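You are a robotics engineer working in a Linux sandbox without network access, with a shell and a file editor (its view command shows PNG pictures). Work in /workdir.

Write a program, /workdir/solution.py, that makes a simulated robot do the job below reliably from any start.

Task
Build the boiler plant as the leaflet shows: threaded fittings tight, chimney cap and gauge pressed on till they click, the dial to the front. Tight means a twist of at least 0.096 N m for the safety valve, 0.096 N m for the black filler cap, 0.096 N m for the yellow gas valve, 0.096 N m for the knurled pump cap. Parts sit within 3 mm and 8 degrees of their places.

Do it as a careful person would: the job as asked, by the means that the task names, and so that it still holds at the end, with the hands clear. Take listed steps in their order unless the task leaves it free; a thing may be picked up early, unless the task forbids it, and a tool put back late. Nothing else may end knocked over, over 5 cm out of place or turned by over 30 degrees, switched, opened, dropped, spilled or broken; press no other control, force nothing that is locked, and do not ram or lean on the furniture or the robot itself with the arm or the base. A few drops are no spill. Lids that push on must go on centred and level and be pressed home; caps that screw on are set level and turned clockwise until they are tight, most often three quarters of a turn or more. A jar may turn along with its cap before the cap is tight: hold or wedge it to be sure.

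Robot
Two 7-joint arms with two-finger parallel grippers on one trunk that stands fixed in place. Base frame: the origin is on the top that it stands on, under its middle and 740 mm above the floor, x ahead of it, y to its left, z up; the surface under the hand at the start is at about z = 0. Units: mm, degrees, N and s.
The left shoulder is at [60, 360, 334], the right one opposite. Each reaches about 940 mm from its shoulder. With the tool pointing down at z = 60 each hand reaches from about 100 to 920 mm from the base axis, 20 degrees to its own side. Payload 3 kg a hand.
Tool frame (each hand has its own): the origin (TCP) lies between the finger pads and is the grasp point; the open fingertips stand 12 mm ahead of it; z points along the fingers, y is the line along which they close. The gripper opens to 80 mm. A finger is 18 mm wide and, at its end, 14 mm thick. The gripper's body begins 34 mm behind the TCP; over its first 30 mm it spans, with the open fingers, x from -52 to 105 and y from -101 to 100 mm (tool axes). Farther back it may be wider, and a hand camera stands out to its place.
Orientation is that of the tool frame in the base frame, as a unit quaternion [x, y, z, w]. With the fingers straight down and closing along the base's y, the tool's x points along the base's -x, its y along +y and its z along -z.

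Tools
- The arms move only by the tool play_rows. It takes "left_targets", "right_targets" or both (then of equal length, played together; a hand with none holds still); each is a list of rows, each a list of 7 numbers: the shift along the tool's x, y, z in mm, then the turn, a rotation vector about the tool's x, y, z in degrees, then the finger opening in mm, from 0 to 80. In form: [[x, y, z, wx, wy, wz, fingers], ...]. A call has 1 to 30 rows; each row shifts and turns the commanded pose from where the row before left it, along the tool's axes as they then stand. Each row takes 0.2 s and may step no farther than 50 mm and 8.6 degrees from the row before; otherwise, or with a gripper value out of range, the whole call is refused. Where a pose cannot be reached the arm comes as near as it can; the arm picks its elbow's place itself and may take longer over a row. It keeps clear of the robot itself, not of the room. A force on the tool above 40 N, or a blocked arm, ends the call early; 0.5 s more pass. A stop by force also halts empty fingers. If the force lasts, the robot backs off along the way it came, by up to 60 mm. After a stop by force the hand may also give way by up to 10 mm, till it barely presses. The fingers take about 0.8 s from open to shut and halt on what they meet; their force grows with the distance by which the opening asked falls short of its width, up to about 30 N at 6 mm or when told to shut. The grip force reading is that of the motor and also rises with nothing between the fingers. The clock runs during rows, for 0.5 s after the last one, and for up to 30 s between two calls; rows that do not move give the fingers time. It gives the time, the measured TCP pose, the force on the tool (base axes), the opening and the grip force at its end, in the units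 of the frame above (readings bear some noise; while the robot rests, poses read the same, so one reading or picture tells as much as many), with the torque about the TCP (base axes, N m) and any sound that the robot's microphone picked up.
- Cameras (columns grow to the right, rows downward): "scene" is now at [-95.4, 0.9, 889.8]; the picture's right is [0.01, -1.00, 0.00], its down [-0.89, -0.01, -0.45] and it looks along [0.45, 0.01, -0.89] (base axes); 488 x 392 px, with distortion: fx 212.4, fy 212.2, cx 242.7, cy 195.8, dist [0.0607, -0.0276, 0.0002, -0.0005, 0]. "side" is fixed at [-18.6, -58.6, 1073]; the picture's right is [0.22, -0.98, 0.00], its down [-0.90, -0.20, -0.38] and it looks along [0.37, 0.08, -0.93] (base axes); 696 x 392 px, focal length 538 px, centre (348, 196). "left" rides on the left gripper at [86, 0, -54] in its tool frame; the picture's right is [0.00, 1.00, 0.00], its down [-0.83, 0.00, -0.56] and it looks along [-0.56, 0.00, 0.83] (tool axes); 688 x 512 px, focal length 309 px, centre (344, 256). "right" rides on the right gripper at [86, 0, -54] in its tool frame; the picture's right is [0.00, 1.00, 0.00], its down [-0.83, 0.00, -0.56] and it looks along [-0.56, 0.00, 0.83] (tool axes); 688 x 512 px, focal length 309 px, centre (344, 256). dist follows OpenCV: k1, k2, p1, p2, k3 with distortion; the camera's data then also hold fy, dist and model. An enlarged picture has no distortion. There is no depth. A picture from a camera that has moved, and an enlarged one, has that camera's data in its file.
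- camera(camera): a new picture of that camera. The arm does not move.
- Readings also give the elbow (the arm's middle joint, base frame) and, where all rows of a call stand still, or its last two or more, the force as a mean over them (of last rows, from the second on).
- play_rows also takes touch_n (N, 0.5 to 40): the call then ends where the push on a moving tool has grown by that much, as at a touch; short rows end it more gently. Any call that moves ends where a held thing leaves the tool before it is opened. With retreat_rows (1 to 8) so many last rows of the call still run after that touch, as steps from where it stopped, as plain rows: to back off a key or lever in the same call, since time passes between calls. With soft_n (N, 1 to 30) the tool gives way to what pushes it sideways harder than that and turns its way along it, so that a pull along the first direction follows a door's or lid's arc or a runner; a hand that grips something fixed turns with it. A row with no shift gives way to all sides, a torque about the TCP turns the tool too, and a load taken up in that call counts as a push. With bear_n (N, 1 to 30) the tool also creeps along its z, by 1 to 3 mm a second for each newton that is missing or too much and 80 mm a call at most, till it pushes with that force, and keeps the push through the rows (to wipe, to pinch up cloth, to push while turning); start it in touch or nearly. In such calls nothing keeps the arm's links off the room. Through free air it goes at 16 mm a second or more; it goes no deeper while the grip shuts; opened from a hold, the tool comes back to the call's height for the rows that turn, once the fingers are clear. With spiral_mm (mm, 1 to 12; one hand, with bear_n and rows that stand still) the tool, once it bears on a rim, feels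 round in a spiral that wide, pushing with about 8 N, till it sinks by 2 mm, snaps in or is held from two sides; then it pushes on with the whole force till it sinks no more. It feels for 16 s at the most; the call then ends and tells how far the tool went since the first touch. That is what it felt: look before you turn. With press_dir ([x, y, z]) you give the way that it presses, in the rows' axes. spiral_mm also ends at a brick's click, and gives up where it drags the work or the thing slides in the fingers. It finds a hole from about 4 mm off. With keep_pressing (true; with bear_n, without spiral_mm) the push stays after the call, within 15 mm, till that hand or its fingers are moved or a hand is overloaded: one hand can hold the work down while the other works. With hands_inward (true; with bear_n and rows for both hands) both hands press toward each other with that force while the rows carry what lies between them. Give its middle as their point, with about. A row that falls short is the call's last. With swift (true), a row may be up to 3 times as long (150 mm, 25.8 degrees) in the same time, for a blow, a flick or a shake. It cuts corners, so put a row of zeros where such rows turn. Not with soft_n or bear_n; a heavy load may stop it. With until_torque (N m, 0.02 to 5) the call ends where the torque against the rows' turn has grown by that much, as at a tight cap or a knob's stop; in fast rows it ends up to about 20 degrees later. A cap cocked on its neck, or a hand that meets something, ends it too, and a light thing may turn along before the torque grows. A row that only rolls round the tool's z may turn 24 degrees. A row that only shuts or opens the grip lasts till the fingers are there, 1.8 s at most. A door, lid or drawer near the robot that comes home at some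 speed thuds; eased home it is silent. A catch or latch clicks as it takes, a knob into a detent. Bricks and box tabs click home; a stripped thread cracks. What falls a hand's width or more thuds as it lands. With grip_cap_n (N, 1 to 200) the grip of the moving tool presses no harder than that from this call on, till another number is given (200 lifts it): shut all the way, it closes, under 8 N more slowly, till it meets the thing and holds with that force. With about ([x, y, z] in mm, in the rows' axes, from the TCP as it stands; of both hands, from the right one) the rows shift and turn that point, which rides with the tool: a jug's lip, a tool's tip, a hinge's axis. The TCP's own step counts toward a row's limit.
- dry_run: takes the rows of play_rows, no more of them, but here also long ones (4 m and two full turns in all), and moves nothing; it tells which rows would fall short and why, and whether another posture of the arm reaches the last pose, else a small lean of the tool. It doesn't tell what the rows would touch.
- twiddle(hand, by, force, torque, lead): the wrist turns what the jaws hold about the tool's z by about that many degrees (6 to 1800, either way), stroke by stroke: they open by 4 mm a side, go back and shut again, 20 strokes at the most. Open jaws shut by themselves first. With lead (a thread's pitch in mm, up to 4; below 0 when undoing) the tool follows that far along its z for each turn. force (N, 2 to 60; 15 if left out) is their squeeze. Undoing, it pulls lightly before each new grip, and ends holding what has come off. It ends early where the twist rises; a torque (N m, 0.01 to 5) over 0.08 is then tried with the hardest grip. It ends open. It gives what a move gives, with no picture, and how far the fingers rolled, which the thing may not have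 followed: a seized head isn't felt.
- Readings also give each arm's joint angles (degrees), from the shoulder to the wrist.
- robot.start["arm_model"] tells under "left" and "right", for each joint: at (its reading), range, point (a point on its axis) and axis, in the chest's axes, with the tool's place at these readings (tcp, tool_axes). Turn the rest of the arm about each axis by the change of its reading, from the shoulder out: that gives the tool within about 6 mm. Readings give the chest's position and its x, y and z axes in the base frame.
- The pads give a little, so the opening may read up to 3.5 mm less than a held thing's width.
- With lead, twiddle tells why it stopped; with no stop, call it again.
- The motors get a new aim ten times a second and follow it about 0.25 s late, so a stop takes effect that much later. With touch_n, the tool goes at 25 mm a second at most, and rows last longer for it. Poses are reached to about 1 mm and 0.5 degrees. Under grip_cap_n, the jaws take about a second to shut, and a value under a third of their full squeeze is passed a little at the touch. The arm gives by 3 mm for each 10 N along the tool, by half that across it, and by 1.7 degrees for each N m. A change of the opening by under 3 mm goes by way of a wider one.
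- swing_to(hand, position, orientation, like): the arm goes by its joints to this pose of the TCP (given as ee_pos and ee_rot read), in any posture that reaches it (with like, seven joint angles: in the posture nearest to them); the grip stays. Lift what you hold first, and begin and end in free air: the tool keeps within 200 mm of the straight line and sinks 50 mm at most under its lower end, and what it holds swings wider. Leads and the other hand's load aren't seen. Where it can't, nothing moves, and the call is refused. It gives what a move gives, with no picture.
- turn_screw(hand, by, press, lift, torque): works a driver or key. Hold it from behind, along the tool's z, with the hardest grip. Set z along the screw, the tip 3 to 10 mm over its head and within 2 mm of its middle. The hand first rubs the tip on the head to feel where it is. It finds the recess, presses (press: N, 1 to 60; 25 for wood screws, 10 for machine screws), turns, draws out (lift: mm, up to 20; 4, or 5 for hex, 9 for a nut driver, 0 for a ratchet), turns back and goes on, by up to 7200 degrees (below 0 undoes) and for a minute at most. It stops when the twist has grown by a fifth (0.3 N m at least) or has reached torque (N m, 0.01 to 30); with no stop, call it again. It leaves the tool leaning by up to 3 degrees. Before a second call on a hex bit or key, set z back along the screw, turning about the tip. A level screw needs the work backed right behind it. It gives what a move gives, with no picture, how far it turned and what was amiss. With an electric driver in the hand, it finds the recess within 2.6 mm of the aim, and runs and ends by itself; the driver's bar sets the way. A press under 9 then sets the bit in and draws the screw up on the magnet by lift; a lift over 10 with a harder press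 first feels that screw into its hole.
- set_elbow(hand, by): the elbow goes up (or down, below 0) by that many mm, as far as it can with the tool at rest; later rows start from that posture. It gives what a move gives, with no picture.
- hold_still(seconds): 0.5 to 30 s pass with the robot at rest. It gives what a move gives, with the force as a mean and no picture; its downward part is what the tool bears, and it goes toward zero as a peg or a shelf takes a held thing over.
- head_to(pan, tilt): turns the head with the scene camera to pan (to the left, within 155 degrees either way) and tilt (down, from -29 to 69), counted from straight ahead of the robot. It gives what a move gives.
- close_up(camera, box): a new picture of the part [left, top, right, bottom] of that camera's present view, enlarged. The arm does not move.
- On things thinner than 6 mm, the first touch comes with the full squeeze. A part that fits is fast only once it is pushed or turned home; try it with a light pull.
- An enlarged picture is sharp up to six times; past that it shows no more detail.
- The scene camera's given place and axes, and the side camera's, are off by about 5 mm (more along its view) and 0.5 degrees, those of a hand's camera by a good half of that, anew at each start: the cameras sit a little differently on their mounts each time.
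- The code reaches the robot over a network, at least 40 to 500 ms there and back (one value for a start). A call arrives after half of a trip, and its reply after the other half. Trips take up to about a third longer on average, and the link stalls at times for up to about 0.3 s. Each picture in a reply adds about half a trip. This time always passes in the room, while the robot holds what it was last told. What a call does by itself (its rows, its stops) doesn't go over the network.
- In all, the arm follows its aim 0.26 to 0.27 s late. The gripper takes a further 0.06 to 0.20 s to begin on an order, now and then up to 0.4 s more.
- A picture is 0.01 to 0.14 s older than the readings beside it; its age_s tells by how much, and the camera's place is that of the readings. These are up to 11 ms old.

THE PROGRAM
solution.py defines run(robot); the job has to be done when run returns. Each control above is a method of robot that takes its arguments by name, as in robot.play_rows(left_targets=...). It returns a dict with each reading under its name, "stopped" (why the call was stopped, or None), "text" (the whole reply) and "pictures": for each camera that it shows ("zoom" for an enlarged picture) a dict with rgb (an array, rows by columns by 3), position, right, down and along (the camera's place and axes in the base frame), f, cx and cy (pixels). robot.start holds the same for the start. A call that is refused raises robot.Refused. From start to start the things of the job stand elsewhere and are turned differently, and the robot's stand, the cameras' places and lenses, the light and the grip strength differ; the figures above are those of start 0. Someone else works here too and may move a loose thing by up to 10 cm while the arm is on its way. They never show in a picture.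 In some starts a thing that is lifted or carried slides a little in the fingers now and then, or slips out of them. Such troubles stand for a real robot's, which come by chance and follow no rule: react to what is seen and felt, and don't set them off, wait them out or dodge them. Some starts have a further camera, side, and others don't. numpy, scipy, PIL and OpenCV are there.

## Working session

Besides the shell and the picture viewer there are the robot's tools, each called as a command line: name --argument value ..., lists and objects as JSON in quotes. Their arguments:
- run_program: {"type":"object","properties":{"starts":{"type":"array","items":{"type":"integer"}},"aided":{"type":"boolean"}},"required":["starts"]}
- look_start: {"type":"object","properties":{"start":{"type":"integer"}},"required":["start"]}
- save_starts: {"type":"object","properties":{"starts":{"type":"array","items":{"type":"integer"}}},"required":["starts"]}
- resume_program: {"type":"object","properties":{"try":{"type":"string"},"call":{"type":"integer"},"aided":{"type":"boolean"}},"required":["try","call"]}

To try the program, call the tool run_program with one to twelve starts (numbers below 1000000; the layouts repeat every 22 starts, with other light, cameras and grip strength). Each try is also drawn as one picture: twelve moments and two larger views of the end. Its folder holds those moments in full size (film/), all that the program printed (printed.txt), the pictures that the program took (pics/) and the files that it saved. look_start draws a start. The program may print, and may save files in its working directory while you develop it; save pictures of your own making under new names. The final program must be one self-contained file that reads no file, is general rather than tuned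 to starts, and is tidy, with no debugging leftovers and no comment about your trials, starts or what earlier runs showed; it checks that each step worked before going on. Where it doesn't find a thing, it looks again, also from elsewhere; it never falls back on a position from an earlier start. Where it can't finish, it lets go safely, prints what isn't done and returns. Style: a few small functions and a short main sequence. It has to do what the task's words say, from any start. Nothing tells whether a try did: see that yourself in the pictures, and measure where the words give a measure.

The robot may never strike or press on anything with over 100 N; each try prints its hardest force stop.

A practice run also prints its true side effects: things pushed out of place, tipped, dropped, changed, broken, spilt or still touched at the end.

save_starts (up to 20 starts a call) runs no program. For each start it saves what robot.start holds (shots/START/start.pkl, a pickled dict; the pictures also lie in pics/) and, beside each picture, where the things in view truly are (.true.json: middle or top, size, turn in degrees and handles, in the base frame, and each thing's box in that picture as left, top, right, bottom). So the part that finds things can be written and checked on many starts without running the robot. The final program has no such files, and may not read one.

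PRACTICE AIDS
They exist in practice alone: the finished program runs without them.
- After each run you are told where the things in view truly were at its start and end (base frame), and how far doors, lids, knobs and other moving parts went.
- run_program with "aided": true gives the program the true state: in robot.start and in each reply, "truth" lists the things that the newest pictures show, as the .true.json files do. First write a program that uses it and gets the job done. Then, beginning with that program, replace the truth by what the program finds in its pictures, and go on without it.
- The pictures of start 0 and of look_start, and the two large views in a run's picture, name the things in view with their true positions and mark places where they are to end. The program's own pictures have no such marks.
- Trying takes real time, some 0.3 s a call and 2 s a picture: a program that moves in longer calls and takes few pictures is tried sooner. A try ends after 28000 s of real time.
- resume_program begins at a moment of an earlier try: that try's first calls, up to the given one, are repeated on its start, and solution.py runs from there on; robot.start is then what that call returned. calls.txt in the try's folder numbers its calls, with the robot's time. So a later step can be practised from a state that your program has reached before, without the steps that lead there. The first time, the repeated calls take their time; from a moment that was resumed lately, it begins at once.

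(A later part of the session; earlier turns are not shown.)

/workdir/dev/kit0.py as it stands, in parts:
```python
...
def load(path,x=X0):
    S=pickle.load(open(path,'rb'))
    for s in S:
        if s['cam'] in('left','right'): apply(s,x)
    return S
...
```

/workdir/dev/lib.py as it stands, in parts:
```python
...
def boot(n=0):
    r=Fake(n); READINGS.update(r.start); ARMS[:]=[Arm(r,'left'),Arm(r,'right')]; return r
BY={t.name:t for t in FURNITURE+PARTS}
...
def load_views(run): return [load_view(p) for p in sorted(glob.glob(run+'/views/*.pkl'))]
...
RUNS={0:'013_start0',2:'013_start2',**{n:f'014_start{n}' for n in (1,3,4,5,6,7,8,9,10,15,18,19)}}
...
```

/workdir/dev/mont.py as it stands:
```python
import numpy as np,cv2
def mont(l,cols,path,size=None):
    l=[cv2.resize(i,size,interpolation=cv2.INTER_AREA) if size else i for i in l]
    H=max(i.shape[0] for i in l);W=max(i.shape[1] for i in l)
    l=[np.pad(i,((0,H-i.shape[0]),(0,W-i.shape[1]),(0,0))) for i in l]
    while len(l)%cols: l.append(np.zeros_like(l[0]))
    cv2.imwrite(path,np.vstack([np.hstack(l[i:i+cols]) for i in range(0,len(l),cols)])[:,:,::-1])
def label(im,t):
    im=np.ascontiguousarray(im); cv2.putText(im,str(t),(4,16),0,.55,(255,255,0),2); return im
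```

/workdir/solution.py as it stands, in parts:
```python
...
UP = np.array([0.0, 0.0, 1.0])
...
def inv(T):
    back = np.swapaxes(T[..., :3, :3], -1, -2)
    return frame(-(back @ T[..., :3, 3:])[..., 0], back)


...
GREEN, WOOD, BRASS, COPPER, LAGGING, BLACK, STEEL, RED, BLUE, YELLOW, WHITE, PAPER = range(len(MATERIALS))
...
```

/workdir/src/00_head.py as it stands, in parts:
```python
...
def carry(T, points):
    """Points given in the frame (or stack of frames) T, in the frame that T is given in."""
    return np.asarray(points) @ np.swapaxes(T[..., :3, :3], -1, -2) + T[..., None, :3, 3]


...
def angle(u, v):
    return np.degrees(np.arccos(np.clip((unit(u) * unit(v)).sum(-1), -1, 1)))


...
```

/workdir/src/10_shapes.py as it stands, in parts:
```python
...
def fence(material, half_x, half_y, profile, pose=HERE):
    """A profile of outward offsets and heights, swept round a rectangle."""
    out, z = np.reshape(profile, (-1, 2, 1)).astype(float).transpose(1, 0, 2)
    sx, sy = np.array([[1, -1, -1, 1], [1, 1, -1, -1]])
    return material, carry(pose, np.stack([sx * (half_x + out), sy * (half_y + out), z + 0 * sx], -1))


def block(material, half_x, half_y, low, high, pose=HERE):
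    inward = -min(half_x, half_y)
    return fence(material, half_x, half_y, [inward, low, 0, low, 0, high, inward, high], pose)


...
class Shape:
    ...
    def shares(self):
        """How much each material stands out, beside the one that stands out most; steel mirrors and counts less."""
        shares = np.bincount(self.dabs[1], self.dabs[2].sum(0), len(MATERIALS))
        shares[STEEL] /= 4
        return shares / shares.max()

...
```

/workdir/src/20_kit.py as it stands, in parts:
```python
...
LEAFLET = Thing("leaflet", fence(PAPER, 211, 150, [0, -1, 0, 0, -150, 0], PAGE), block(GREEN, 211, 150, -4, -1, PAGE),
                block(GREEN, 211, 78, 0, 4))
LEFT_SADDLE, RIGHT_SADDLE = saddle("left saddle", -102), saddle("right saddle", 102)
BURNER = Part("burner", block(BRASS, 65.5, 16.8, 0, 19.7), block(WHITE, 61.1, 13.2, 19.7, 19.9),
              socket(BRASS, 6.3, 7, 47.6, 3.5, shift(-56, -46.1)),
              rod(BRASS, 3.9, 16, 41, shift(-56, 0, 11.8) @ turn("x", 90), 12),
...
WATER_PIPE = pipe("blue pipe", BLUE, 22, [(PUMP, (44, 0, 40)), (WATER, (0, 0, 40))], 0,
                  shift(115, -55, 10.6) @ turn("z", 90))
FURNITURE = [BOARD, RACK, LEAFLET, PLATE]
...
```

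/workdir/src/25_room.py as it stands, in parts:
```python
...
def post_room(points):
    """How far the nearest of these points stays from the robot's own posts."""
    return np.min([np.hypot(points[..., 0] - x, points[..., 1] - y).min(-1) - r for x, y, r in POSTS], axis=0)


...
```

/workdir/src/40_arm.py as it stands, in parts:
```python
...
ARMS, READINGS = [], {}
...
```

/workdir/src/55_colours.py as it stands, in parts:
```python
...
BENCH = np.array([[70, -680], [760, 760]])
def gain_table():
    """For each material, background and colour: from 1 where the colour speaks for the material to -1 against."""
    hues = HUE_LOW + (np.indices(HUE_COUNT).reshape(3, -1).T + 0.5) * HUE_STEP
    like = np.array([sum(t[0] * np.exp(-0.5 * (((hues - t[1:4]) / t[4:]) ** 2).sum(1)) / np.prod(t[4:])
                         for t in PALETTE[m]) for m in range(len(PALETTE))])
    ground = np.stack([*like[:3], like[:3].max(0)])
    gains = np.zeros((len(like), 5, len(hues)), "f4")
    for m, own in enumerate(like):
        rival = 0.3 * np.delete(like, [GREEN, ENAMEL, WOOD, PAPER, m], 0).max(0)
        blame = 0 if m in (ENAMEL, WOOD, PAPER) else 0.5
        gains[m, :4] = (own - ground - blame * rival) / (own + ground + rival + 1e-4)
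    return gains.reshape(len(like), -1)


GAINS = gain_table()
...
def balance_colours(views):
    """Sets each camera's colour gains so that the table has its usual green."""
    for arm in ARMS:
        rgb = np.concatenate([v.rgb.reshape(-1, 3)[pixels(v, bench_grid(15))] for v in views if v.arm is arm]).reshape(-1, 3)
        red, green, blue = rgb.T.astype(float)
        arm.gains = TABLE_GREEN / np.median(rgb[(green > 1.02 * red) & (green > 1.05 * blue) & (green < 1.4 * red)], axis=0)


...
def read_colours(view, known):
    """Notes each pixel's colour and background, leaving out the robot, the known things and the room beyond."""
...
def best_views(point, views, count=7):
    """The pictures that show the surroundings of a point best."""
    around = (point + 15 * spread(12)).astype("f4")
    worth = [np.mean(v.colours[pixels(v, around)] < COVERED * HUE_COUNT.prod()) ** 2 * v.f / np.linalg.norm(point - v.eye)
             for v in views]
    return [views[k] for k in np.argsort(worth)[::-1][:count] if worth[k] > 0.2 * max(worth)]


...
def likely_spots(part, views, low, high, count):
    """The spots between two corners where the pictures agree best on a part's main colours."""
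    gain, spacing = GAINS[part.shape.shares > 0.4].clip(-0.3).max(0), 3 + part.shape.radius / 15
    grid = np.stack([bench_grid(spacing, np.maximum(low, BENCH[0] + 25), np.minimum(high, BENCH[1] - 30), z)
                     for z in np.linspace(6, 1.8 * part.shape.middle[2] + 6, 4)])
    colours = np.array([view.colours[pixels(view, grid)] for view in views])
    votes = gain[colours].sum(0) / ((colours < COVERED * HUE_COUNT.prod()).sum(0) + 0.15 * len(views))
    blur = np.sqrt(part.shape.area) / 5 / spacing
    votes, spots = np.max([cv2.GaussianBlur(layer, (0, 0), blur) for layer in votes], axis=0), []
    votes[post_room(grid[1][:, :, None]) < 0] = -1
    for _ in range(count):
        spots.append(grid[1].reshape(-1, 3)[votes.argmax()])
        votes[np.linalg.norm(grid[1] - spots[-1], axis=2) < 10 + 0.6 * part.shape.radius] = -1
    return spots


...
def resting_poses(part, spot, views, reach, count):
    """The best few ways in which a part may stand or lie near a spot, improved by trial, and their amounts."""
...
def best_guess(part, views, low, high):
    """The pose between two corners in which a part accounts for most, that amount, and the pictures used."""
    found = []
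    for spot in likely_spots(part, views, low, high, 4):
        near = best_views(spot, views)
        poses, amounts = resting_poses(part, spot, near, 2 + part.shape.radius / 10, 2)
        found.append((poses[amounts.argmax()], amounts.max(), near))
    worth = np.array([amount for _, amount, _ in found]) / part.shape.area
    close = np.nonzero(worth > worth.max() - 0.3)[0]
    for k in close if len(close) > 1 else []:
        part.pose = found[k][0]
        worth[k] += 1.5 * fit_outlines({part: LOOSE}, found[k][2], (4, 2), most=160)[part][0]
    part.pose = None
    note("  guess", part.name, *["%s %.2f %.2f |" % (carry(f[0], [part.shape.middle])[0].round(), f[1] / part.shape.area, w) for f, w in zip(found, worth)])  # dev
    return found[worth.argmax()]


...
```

View /workdir/tmp/a.png

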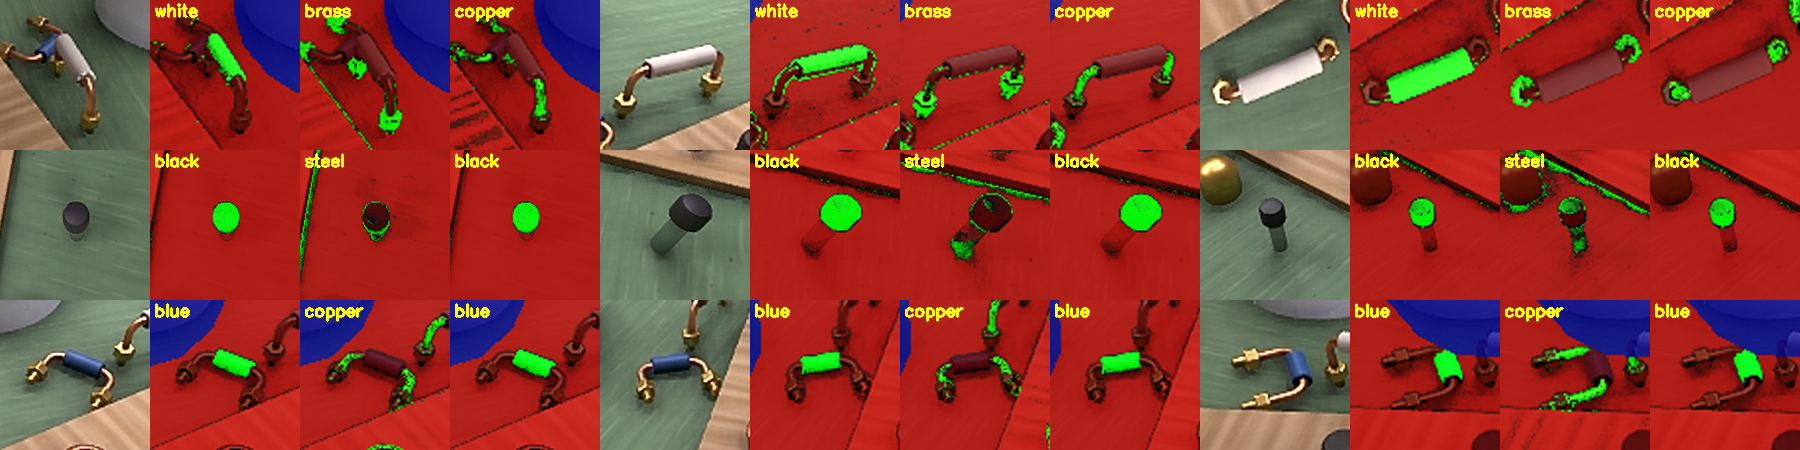

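```bash
cd /workdir; export OMP_NUM_THREADS=1 OPENBLAS_NUM_THREADS=1
python3 - <<'EOF'
p='/workdir/src/55_colours.py'; s=open(p).read()
s=s.replace('''    gain, spacing = GAINS[part.shape.shares > 0.4].clip(-0.3).max(0), 3 + part.shape.radius / 15
''','''    gain = (GAINS[part.shape.shares > 0.27].max(0) + GAINS[part.shape.shares.argmax()]).clip(-0.5)
    spacing = 3 + part.shape.radius / 15
''')
s=s.replace('''    votes[post_room(grid[1][:, :, None]) < 0] = -1
''','''    along, behind, _ = np.moveaxis(carry(inv(LEAFLET.pose), grid[1]), 2, 0)
    votes[(post_room(grid[1][:, :, None]) < 0) | (abs(along) < 220) & (behind > -70)] = -1
''')
s=s.replace("    return gains.reshape(len(like), -1)","    gains[STEEL] = gains[STEEL].clip(-0.15)\n    return gains.reshape(len(like), -1)")
s=s.replace("worth = np.array([amount for _, amount, _ in found]) / part.shape.area","worth = np.array([amount * min(len(near) / 4, 1) for _, amount, near in found]) / part.shape.area")
open(p,'w').write(s)
p='/workdir/src/20_kit.py'; s=open(p).read()
s=s.replace('''block(BRASS, 65.5, 16.8, 0, 19.7), block(WHITE, 61.1, 13.2, 19.7, 19.9),
              socket''','''fence(BRASS, 65.5, 16.8, [-16.8, 0, 0, 0, 0, 19.7, -4, 19.7]),
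              block(WHITE, 61.1, 13.2, 19.7, 19.9), socket''')
open(p,'w').write(s)
EOF
python3 dev/p4.py 10 -v | grep -E "pump ram|white pipe|blue pipe|burner" | cut -c1-200
python3 - <<'EOF'
exec(open('/workdir/dev/lib.py').read())
boot(0); V=load_views('runs/'+RUNS[10]); balance_colours(V); W,M=pickle.load(open('data/found10.pkl','rb'))
for k,p in W.items(): BY[k].pose=p
for a,m in zip(ARMS,M): a.mount=m
BENCH[1]=710,575
for v in V: read_colours(v,FURNITURE)
t=WATER_PIPE
sp=likely_spots(t,V,*BENCH,4); print(sp)
for s in sp:
    near=best_views(s,V); P,A=resting_poses(t,s,near,5,4); print(len(near),carry(P,[t.shape.heart])[:,0],angle(P[:,:3,2],UP),A/t.shape.area)
EOF
```

```text
  guess burner [ 340. -408.   30.] -0.21 -0.10 | [ 357. -363.   29.] -0.23 -0.11 | [ 291. -180.   87.] -0.32 -0.18 | [287. 410.  23.] -0.26 -0.15 |
  guess white pipe [351. 361.  17.] 0.41 0.60 | [339. 408.  12.] 0.48 0.72 | [350. 375.  10.] 0.49 0.67 | [ 182. -263.   23.] 0.55 1.17 |
  guess blue pipe [ 341. -345.   31.] -0.11 0.00 | [ 345. -408.   15.] -0.01 0.10 | [ 299. -205.   42.] -0.09 0.06 | [280. 434.  45.] -0.27 -0.13 |
  guess pump ram [ 249. -267.   20.] 0.37 0.62 | [ 420. -416.   25.] 0.42 1.38 | [532. 350.   8.] 0.25 0.29 | [521. 401.   8.] 0.29 0.32 |
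  choose white pipe [ 181.58 -263.42   21.24] tilt 0 0.41 1.00 0.53 t0
  choose pump ram [ 419.08 -415.54   23.7 ] tilt 0 0.64 1.00 0.40 t0
  guess blue pipe [280. 427.  43.] -0.27 -0.27 | [ 185. -336.   20.] -0.11 -0.11 | [358. 344.  14.] -0.10 -0.10 | [ 193. -334.    8.] 0.62 0.62 |
  choose blue pipe [ 193.03 -334.74    7.05] tilt 92 0.29 1.00 0.59 t92
  guess burner [284. 441.  76.] -0.29 -0.29 | [362. 385.  27.] 0.47 0.47 | [400. 406.  59.] -0.11 -0.09 | [ 666. -670.   48.] 0.00 0.00 |
  choose burner [361.99 388.12  34.36] tilt 2 0.39 1.00 0.57 t2
  21.7s burner d35 t2/0 y155; wing valve d2 t7/0 y2; 
[array([ 351.22, -414.15,   18.58], dtype=float32), array([ 340.97, -347.54,   18.58], dtype=float32), array([ 299.98, -198.93,   18.58], dtype=float32), array([289.73, 431.37,  18.58], dtype=float32)]
7 [[ 357.44 -419.66   19.64]] [84.22] [-0.08]
7 [[ 343.23 -355.65   27.66]
 [ 340.98 -336.67   34.62]] [ 82.37 163.93] [-0.11 -0.22]
7 [[ 298.01 -195.19   37.84]] [87.54] [-0.09]
7 [[289.92 432.52  41.92]
 [290.19 431.97  42.59]
 [288.31 428.7   36.21]
 [289.64 430.17  43.12]] [88.54 87.06 89.67 90.24] [-0.29 -0.29 -0.25 -0.29]
```

```bash
cd /workdir; ls -la . src dev runs data 2>/dev/null | head -150; wc -l src/*
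```

```text
.:
total 96
drwxr-xr-x 11 agent agent  4096 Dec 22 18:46 .
drwxr-xr-x 22 root  root   4096 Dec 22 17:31 ..
-rw-r--r--  1 agent agent    32 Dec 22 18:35 .gitignore
drwxr-xr-x  2 agent agent  4096 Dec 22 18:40 __pycache__
-rwxr-xr-x  1 agent agent   363 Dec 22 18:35 build.sh
drwxr-xr-x  2 agent agent  4096 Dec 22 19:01 data
drwxr-xr-x  2 agent agent  4096 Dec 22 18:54 dev
drwxr-xr-x  2 agent agent  4096 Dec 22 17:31 pics
drwxr-xr-x 30 agent agent  4096 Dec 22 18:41 runs
drwxr-xr-x 22 agent agent  4096 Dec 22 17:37 shots
-rw-r--r--  1 agent agent 40033 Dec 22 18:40 solution.py
drwxr-xr-x  2 agent agent  4096 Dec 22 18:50 src
drwxr-xr-x  3 agent agent  4096 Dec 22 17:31 start0
drwxr-xr-x  2 agent agent  4096 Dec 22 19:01 tmp

data:
total 5128
drwxr-xr-x  2 agent agent    4096 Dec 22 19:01 .
drwxr-xr-x 11 agent agent    4096 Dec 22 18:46 ..
-rw-r--r--  1 agent agent 2731234 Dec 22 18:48 col_true0.npy
-rw-r--r--  1 agent agent 2337330 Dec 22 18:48 col_true8.npy
-rw-r--r--  1 agent agent    4575 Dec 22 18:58 found0.pkl
-rw-r--r--  1 agent agent    4575 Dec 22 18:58 found1.pkl
-rw-r--r--  1 agent agent    4575 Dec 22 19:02 found10.pkl
-rw-r--r--  1 agent agent    4575 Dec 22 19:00 found15.pkl
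-rw-r--r--  1 agent agent    4575 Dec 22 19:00 found18.pkl
-rw-r--r--  1 agent agent    4575 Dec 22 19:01 found19.pkl
-rw-r--r--  1 agent agent    4575 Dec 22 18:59 found2.pkl
-rw-r--r--  1 agent agent    4575 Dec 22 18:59 found3.pkl
-rw-r--r--  1 agent agent    4575 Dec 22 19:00 found4.pkl
-rw-r--r--  1 agent agent    4575 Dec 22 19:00 found5.pkl
-rw-r--r--  1 agent agent    4575 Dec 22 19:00 found6.pkl
-rw-r--r--  1 agent agent    4575 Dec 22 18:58 found7.pkl
-rw-r--r--  1 agent agent    4575 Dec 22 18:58 found8.pkl
-rw-r--r--  1 agent agent    4575 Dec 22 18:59 found9.pkl
-rw-r--r--  1 agent agent    3371 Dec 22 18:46 true0.pkl
-rw-r--r--  1 agent agent    3377 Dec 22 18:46 true1.pkl
-rw-r--r--  1 agent agent    3370 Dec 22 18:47 true10.pkl
-rw-r--r--  1 agent agent    3021 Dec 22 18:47 true15.pkl
-rw-r--r--  1 agent agent    3544 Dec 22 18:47 true18.pkl
-rw-r--r--  1 agent agent    3542 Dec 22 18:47 true19.pkl
-rw-r--r--  1 agent agent    3717 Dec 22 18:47 true2.pkl
-rw-r--r--  1 agent agent    3202 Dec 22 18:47 true3.pkl
-rw-r--r--  1 agent agent    3550 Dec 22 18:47 true4.pkl
-rw-r--r--  1 agent agent    3372 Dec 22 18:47 true5.pkl
-rw-r--r--  1 agent agent    2691 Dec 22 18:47 true6.pkl
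-rw-r--r--  1 agent agent    3193 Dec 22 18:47 true7.pkl
-rw-r--r--  1 agent agent    3024 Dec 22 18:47 true8.pkl
-rw-r--r--  1 agent agent    3202 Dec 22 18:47 true9.pkl

dev:
total 96
drwxr-xr-x  2 agent agent 4096 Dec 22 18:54 .
drwxr-xr-x 11 agent agent 4096 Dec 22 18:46 ..
-rw-r--r--  1 agent agent 3707 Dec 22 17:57 ba.py
-rw-r--r--  1 agent agent 2473 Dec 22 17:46 base.py
-rw-r--r--  1 agent agent 2676 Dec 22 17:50 calib0.py
-rw-r--r--  1 agent agent 3308 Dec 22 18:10 d1.py
-rw-r--r--  1 agent agent  773 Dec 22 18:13 d2.py
-rw-r--r--  1 agent agent 1541 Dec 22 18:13 d3.py
-rw-r--r--  1 agent agent 2079 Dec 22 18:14 d4.py
-rw-r--r--  1 agent agent  922 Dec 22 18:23 d5.py
-rw-r--r--  1 agent agent 3554 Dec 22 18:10 dims.py
-rw-r--r--  1 agent agent  229 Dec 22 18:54 gm.py
-rw-r--r--  1 agent agent 1259 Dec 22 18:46 hooks.py
-rw-r--r--  1 agent agent 1775 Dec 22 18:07 kit0.py
-rw-r--r--  1 agent agent 3180 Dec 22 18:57 lib.py
-rw-r--r--  1 agent agent  628 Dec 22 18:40 m_survey.py
-rw-r--r--  1 agent agent  533 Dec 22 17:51 mont.py
-rw-r--r--  1 agent agent 1335 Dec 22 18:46 p1.py
-rw-r--r--  1 agent agent 1229 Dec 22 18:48 p2.py
-rw-r--r--  1 agent agent 2431 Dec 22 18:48 p3.py
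-rw-r--r--  1 agent agent 1701 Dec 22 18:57 p4.py
-rw-r--r--  1 agent agent  431 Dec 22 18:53 p5.py
-rw-r--r--  1 agent agent  199 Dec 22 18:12 v1.py
-rw-r--r--  1 agent agent  546 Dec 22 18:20 v2.py

runs:
total 120
drwxr-xr-x 30 agent agent 4096 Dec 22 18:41 .
drwxr-xr-x 11 agent agent 4096 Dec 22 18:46 ..
drwxr-xr-x  3 agent agent 4096 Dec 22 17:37 002_start1
drwxr-xr-x  4 agent agent 4096 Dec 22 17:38 003_start0
drwxr-xr-x  4 agent agent 4096 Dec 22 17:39 004_start0
drwxr-xr-x  4 agent agent 4096 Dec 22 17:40 005_start0
drwxr-xr-x  3 agent agent 4096 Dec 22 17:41 006_start18
drwxr-xr-x  4 agent agent 4096 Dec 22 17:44 007_start0
drwxr-xr-x  4 agent agent 4096 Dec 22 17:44 007_start22
drwxr-xr-x  4 agent agent 4096 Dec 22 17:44 007_start44
drwxr-xr-x  4 agent agent 4096 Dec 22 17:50 008_start0
drwxr-xr-x  4 agent agent 4096 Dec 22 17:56 009_start0
drwxr-xr-x  4 agent agent 4096 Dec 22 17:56 009_start22
drwxr-xr-x  4 agent agent 4096 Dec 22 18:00 010_start0
drwxr-xr-x  4 agent agent 4096 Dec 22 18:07 011_start0
drwxr-xr-x  4 agent agent 4096 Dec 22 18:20 012_start0
drwxr-xr-x  5 agent agent 4096 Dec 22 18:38 013_start0
drwxr-xr-x  5 agent agent 4096 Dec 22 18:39 013_start2
drwxr-xr-x  5 agent agent 4096 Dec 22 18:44 014_start1
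drwxr-xr-x  5 agent agent 4096 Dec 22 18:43 014_start10
drwxr-xr-x  5 agent agent 4096 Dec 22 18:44 014_start15
drwxr-xr-x  5 agent agent 4096 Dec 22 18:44 014_start18
drwxr-xr-x  5 agent agent 4096 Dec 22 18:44 014_start19
drwxr-xr-x  5 agent agent 4096 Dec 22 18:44 014_start3
drwxr-xr-x  5 agent agent 4096 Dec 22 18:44 014_start4
drwxr-xr-x  5 agent agent 4096 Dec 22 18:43 014_start5
drwxr-xr-x  5 agent agent 4096 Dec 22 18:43 014_start6
drwxr-xr-x  5 agent agent 4096 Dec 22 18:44 014_start7
drwxr-xr-x  5 agent agent 4096 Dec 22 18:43 014_start8
drwxr-xr-x  5 agent agent 4096 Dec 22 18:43 014_start9

src:
total 76
drwxr-xr-x  2 agent agent  4096 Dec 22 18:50 .
drwxr-xr-x 11 agent agent  4096 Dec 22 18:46 ..
-rw-r--r--  1 agent agent  2636 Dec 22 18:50 00_head.py
-rw-r--r--  1 agent agent  7620 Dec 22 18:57 10_shapes.py
-rw-r--r--  1 agent agent 10306 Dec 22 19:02 20_kit.py
-rw-r--r--  1 agent agent  3949 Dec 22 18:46 25_room.py
-rw-r--r--  1 agent agent  8744 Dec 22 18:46 40_arm.py
-rw-r--r--  1 agent agent  3936 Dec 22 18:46 45_view.py
-rw-r--r--  1 agent agent  6859 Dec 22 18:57 50_edges.py
-rw-r--r--  1 agent agent 16384 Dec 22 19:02 55_colours.py
   84 src/00_head.py
  155 src/10_shapes.py
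  162 src/20_kit.py
   78 src/25_room.py
  160 src/40_arm.py
   82 src/45_view.py
  114 src/50_edges.py
  283 src/55_colours.py
 1118 total
```

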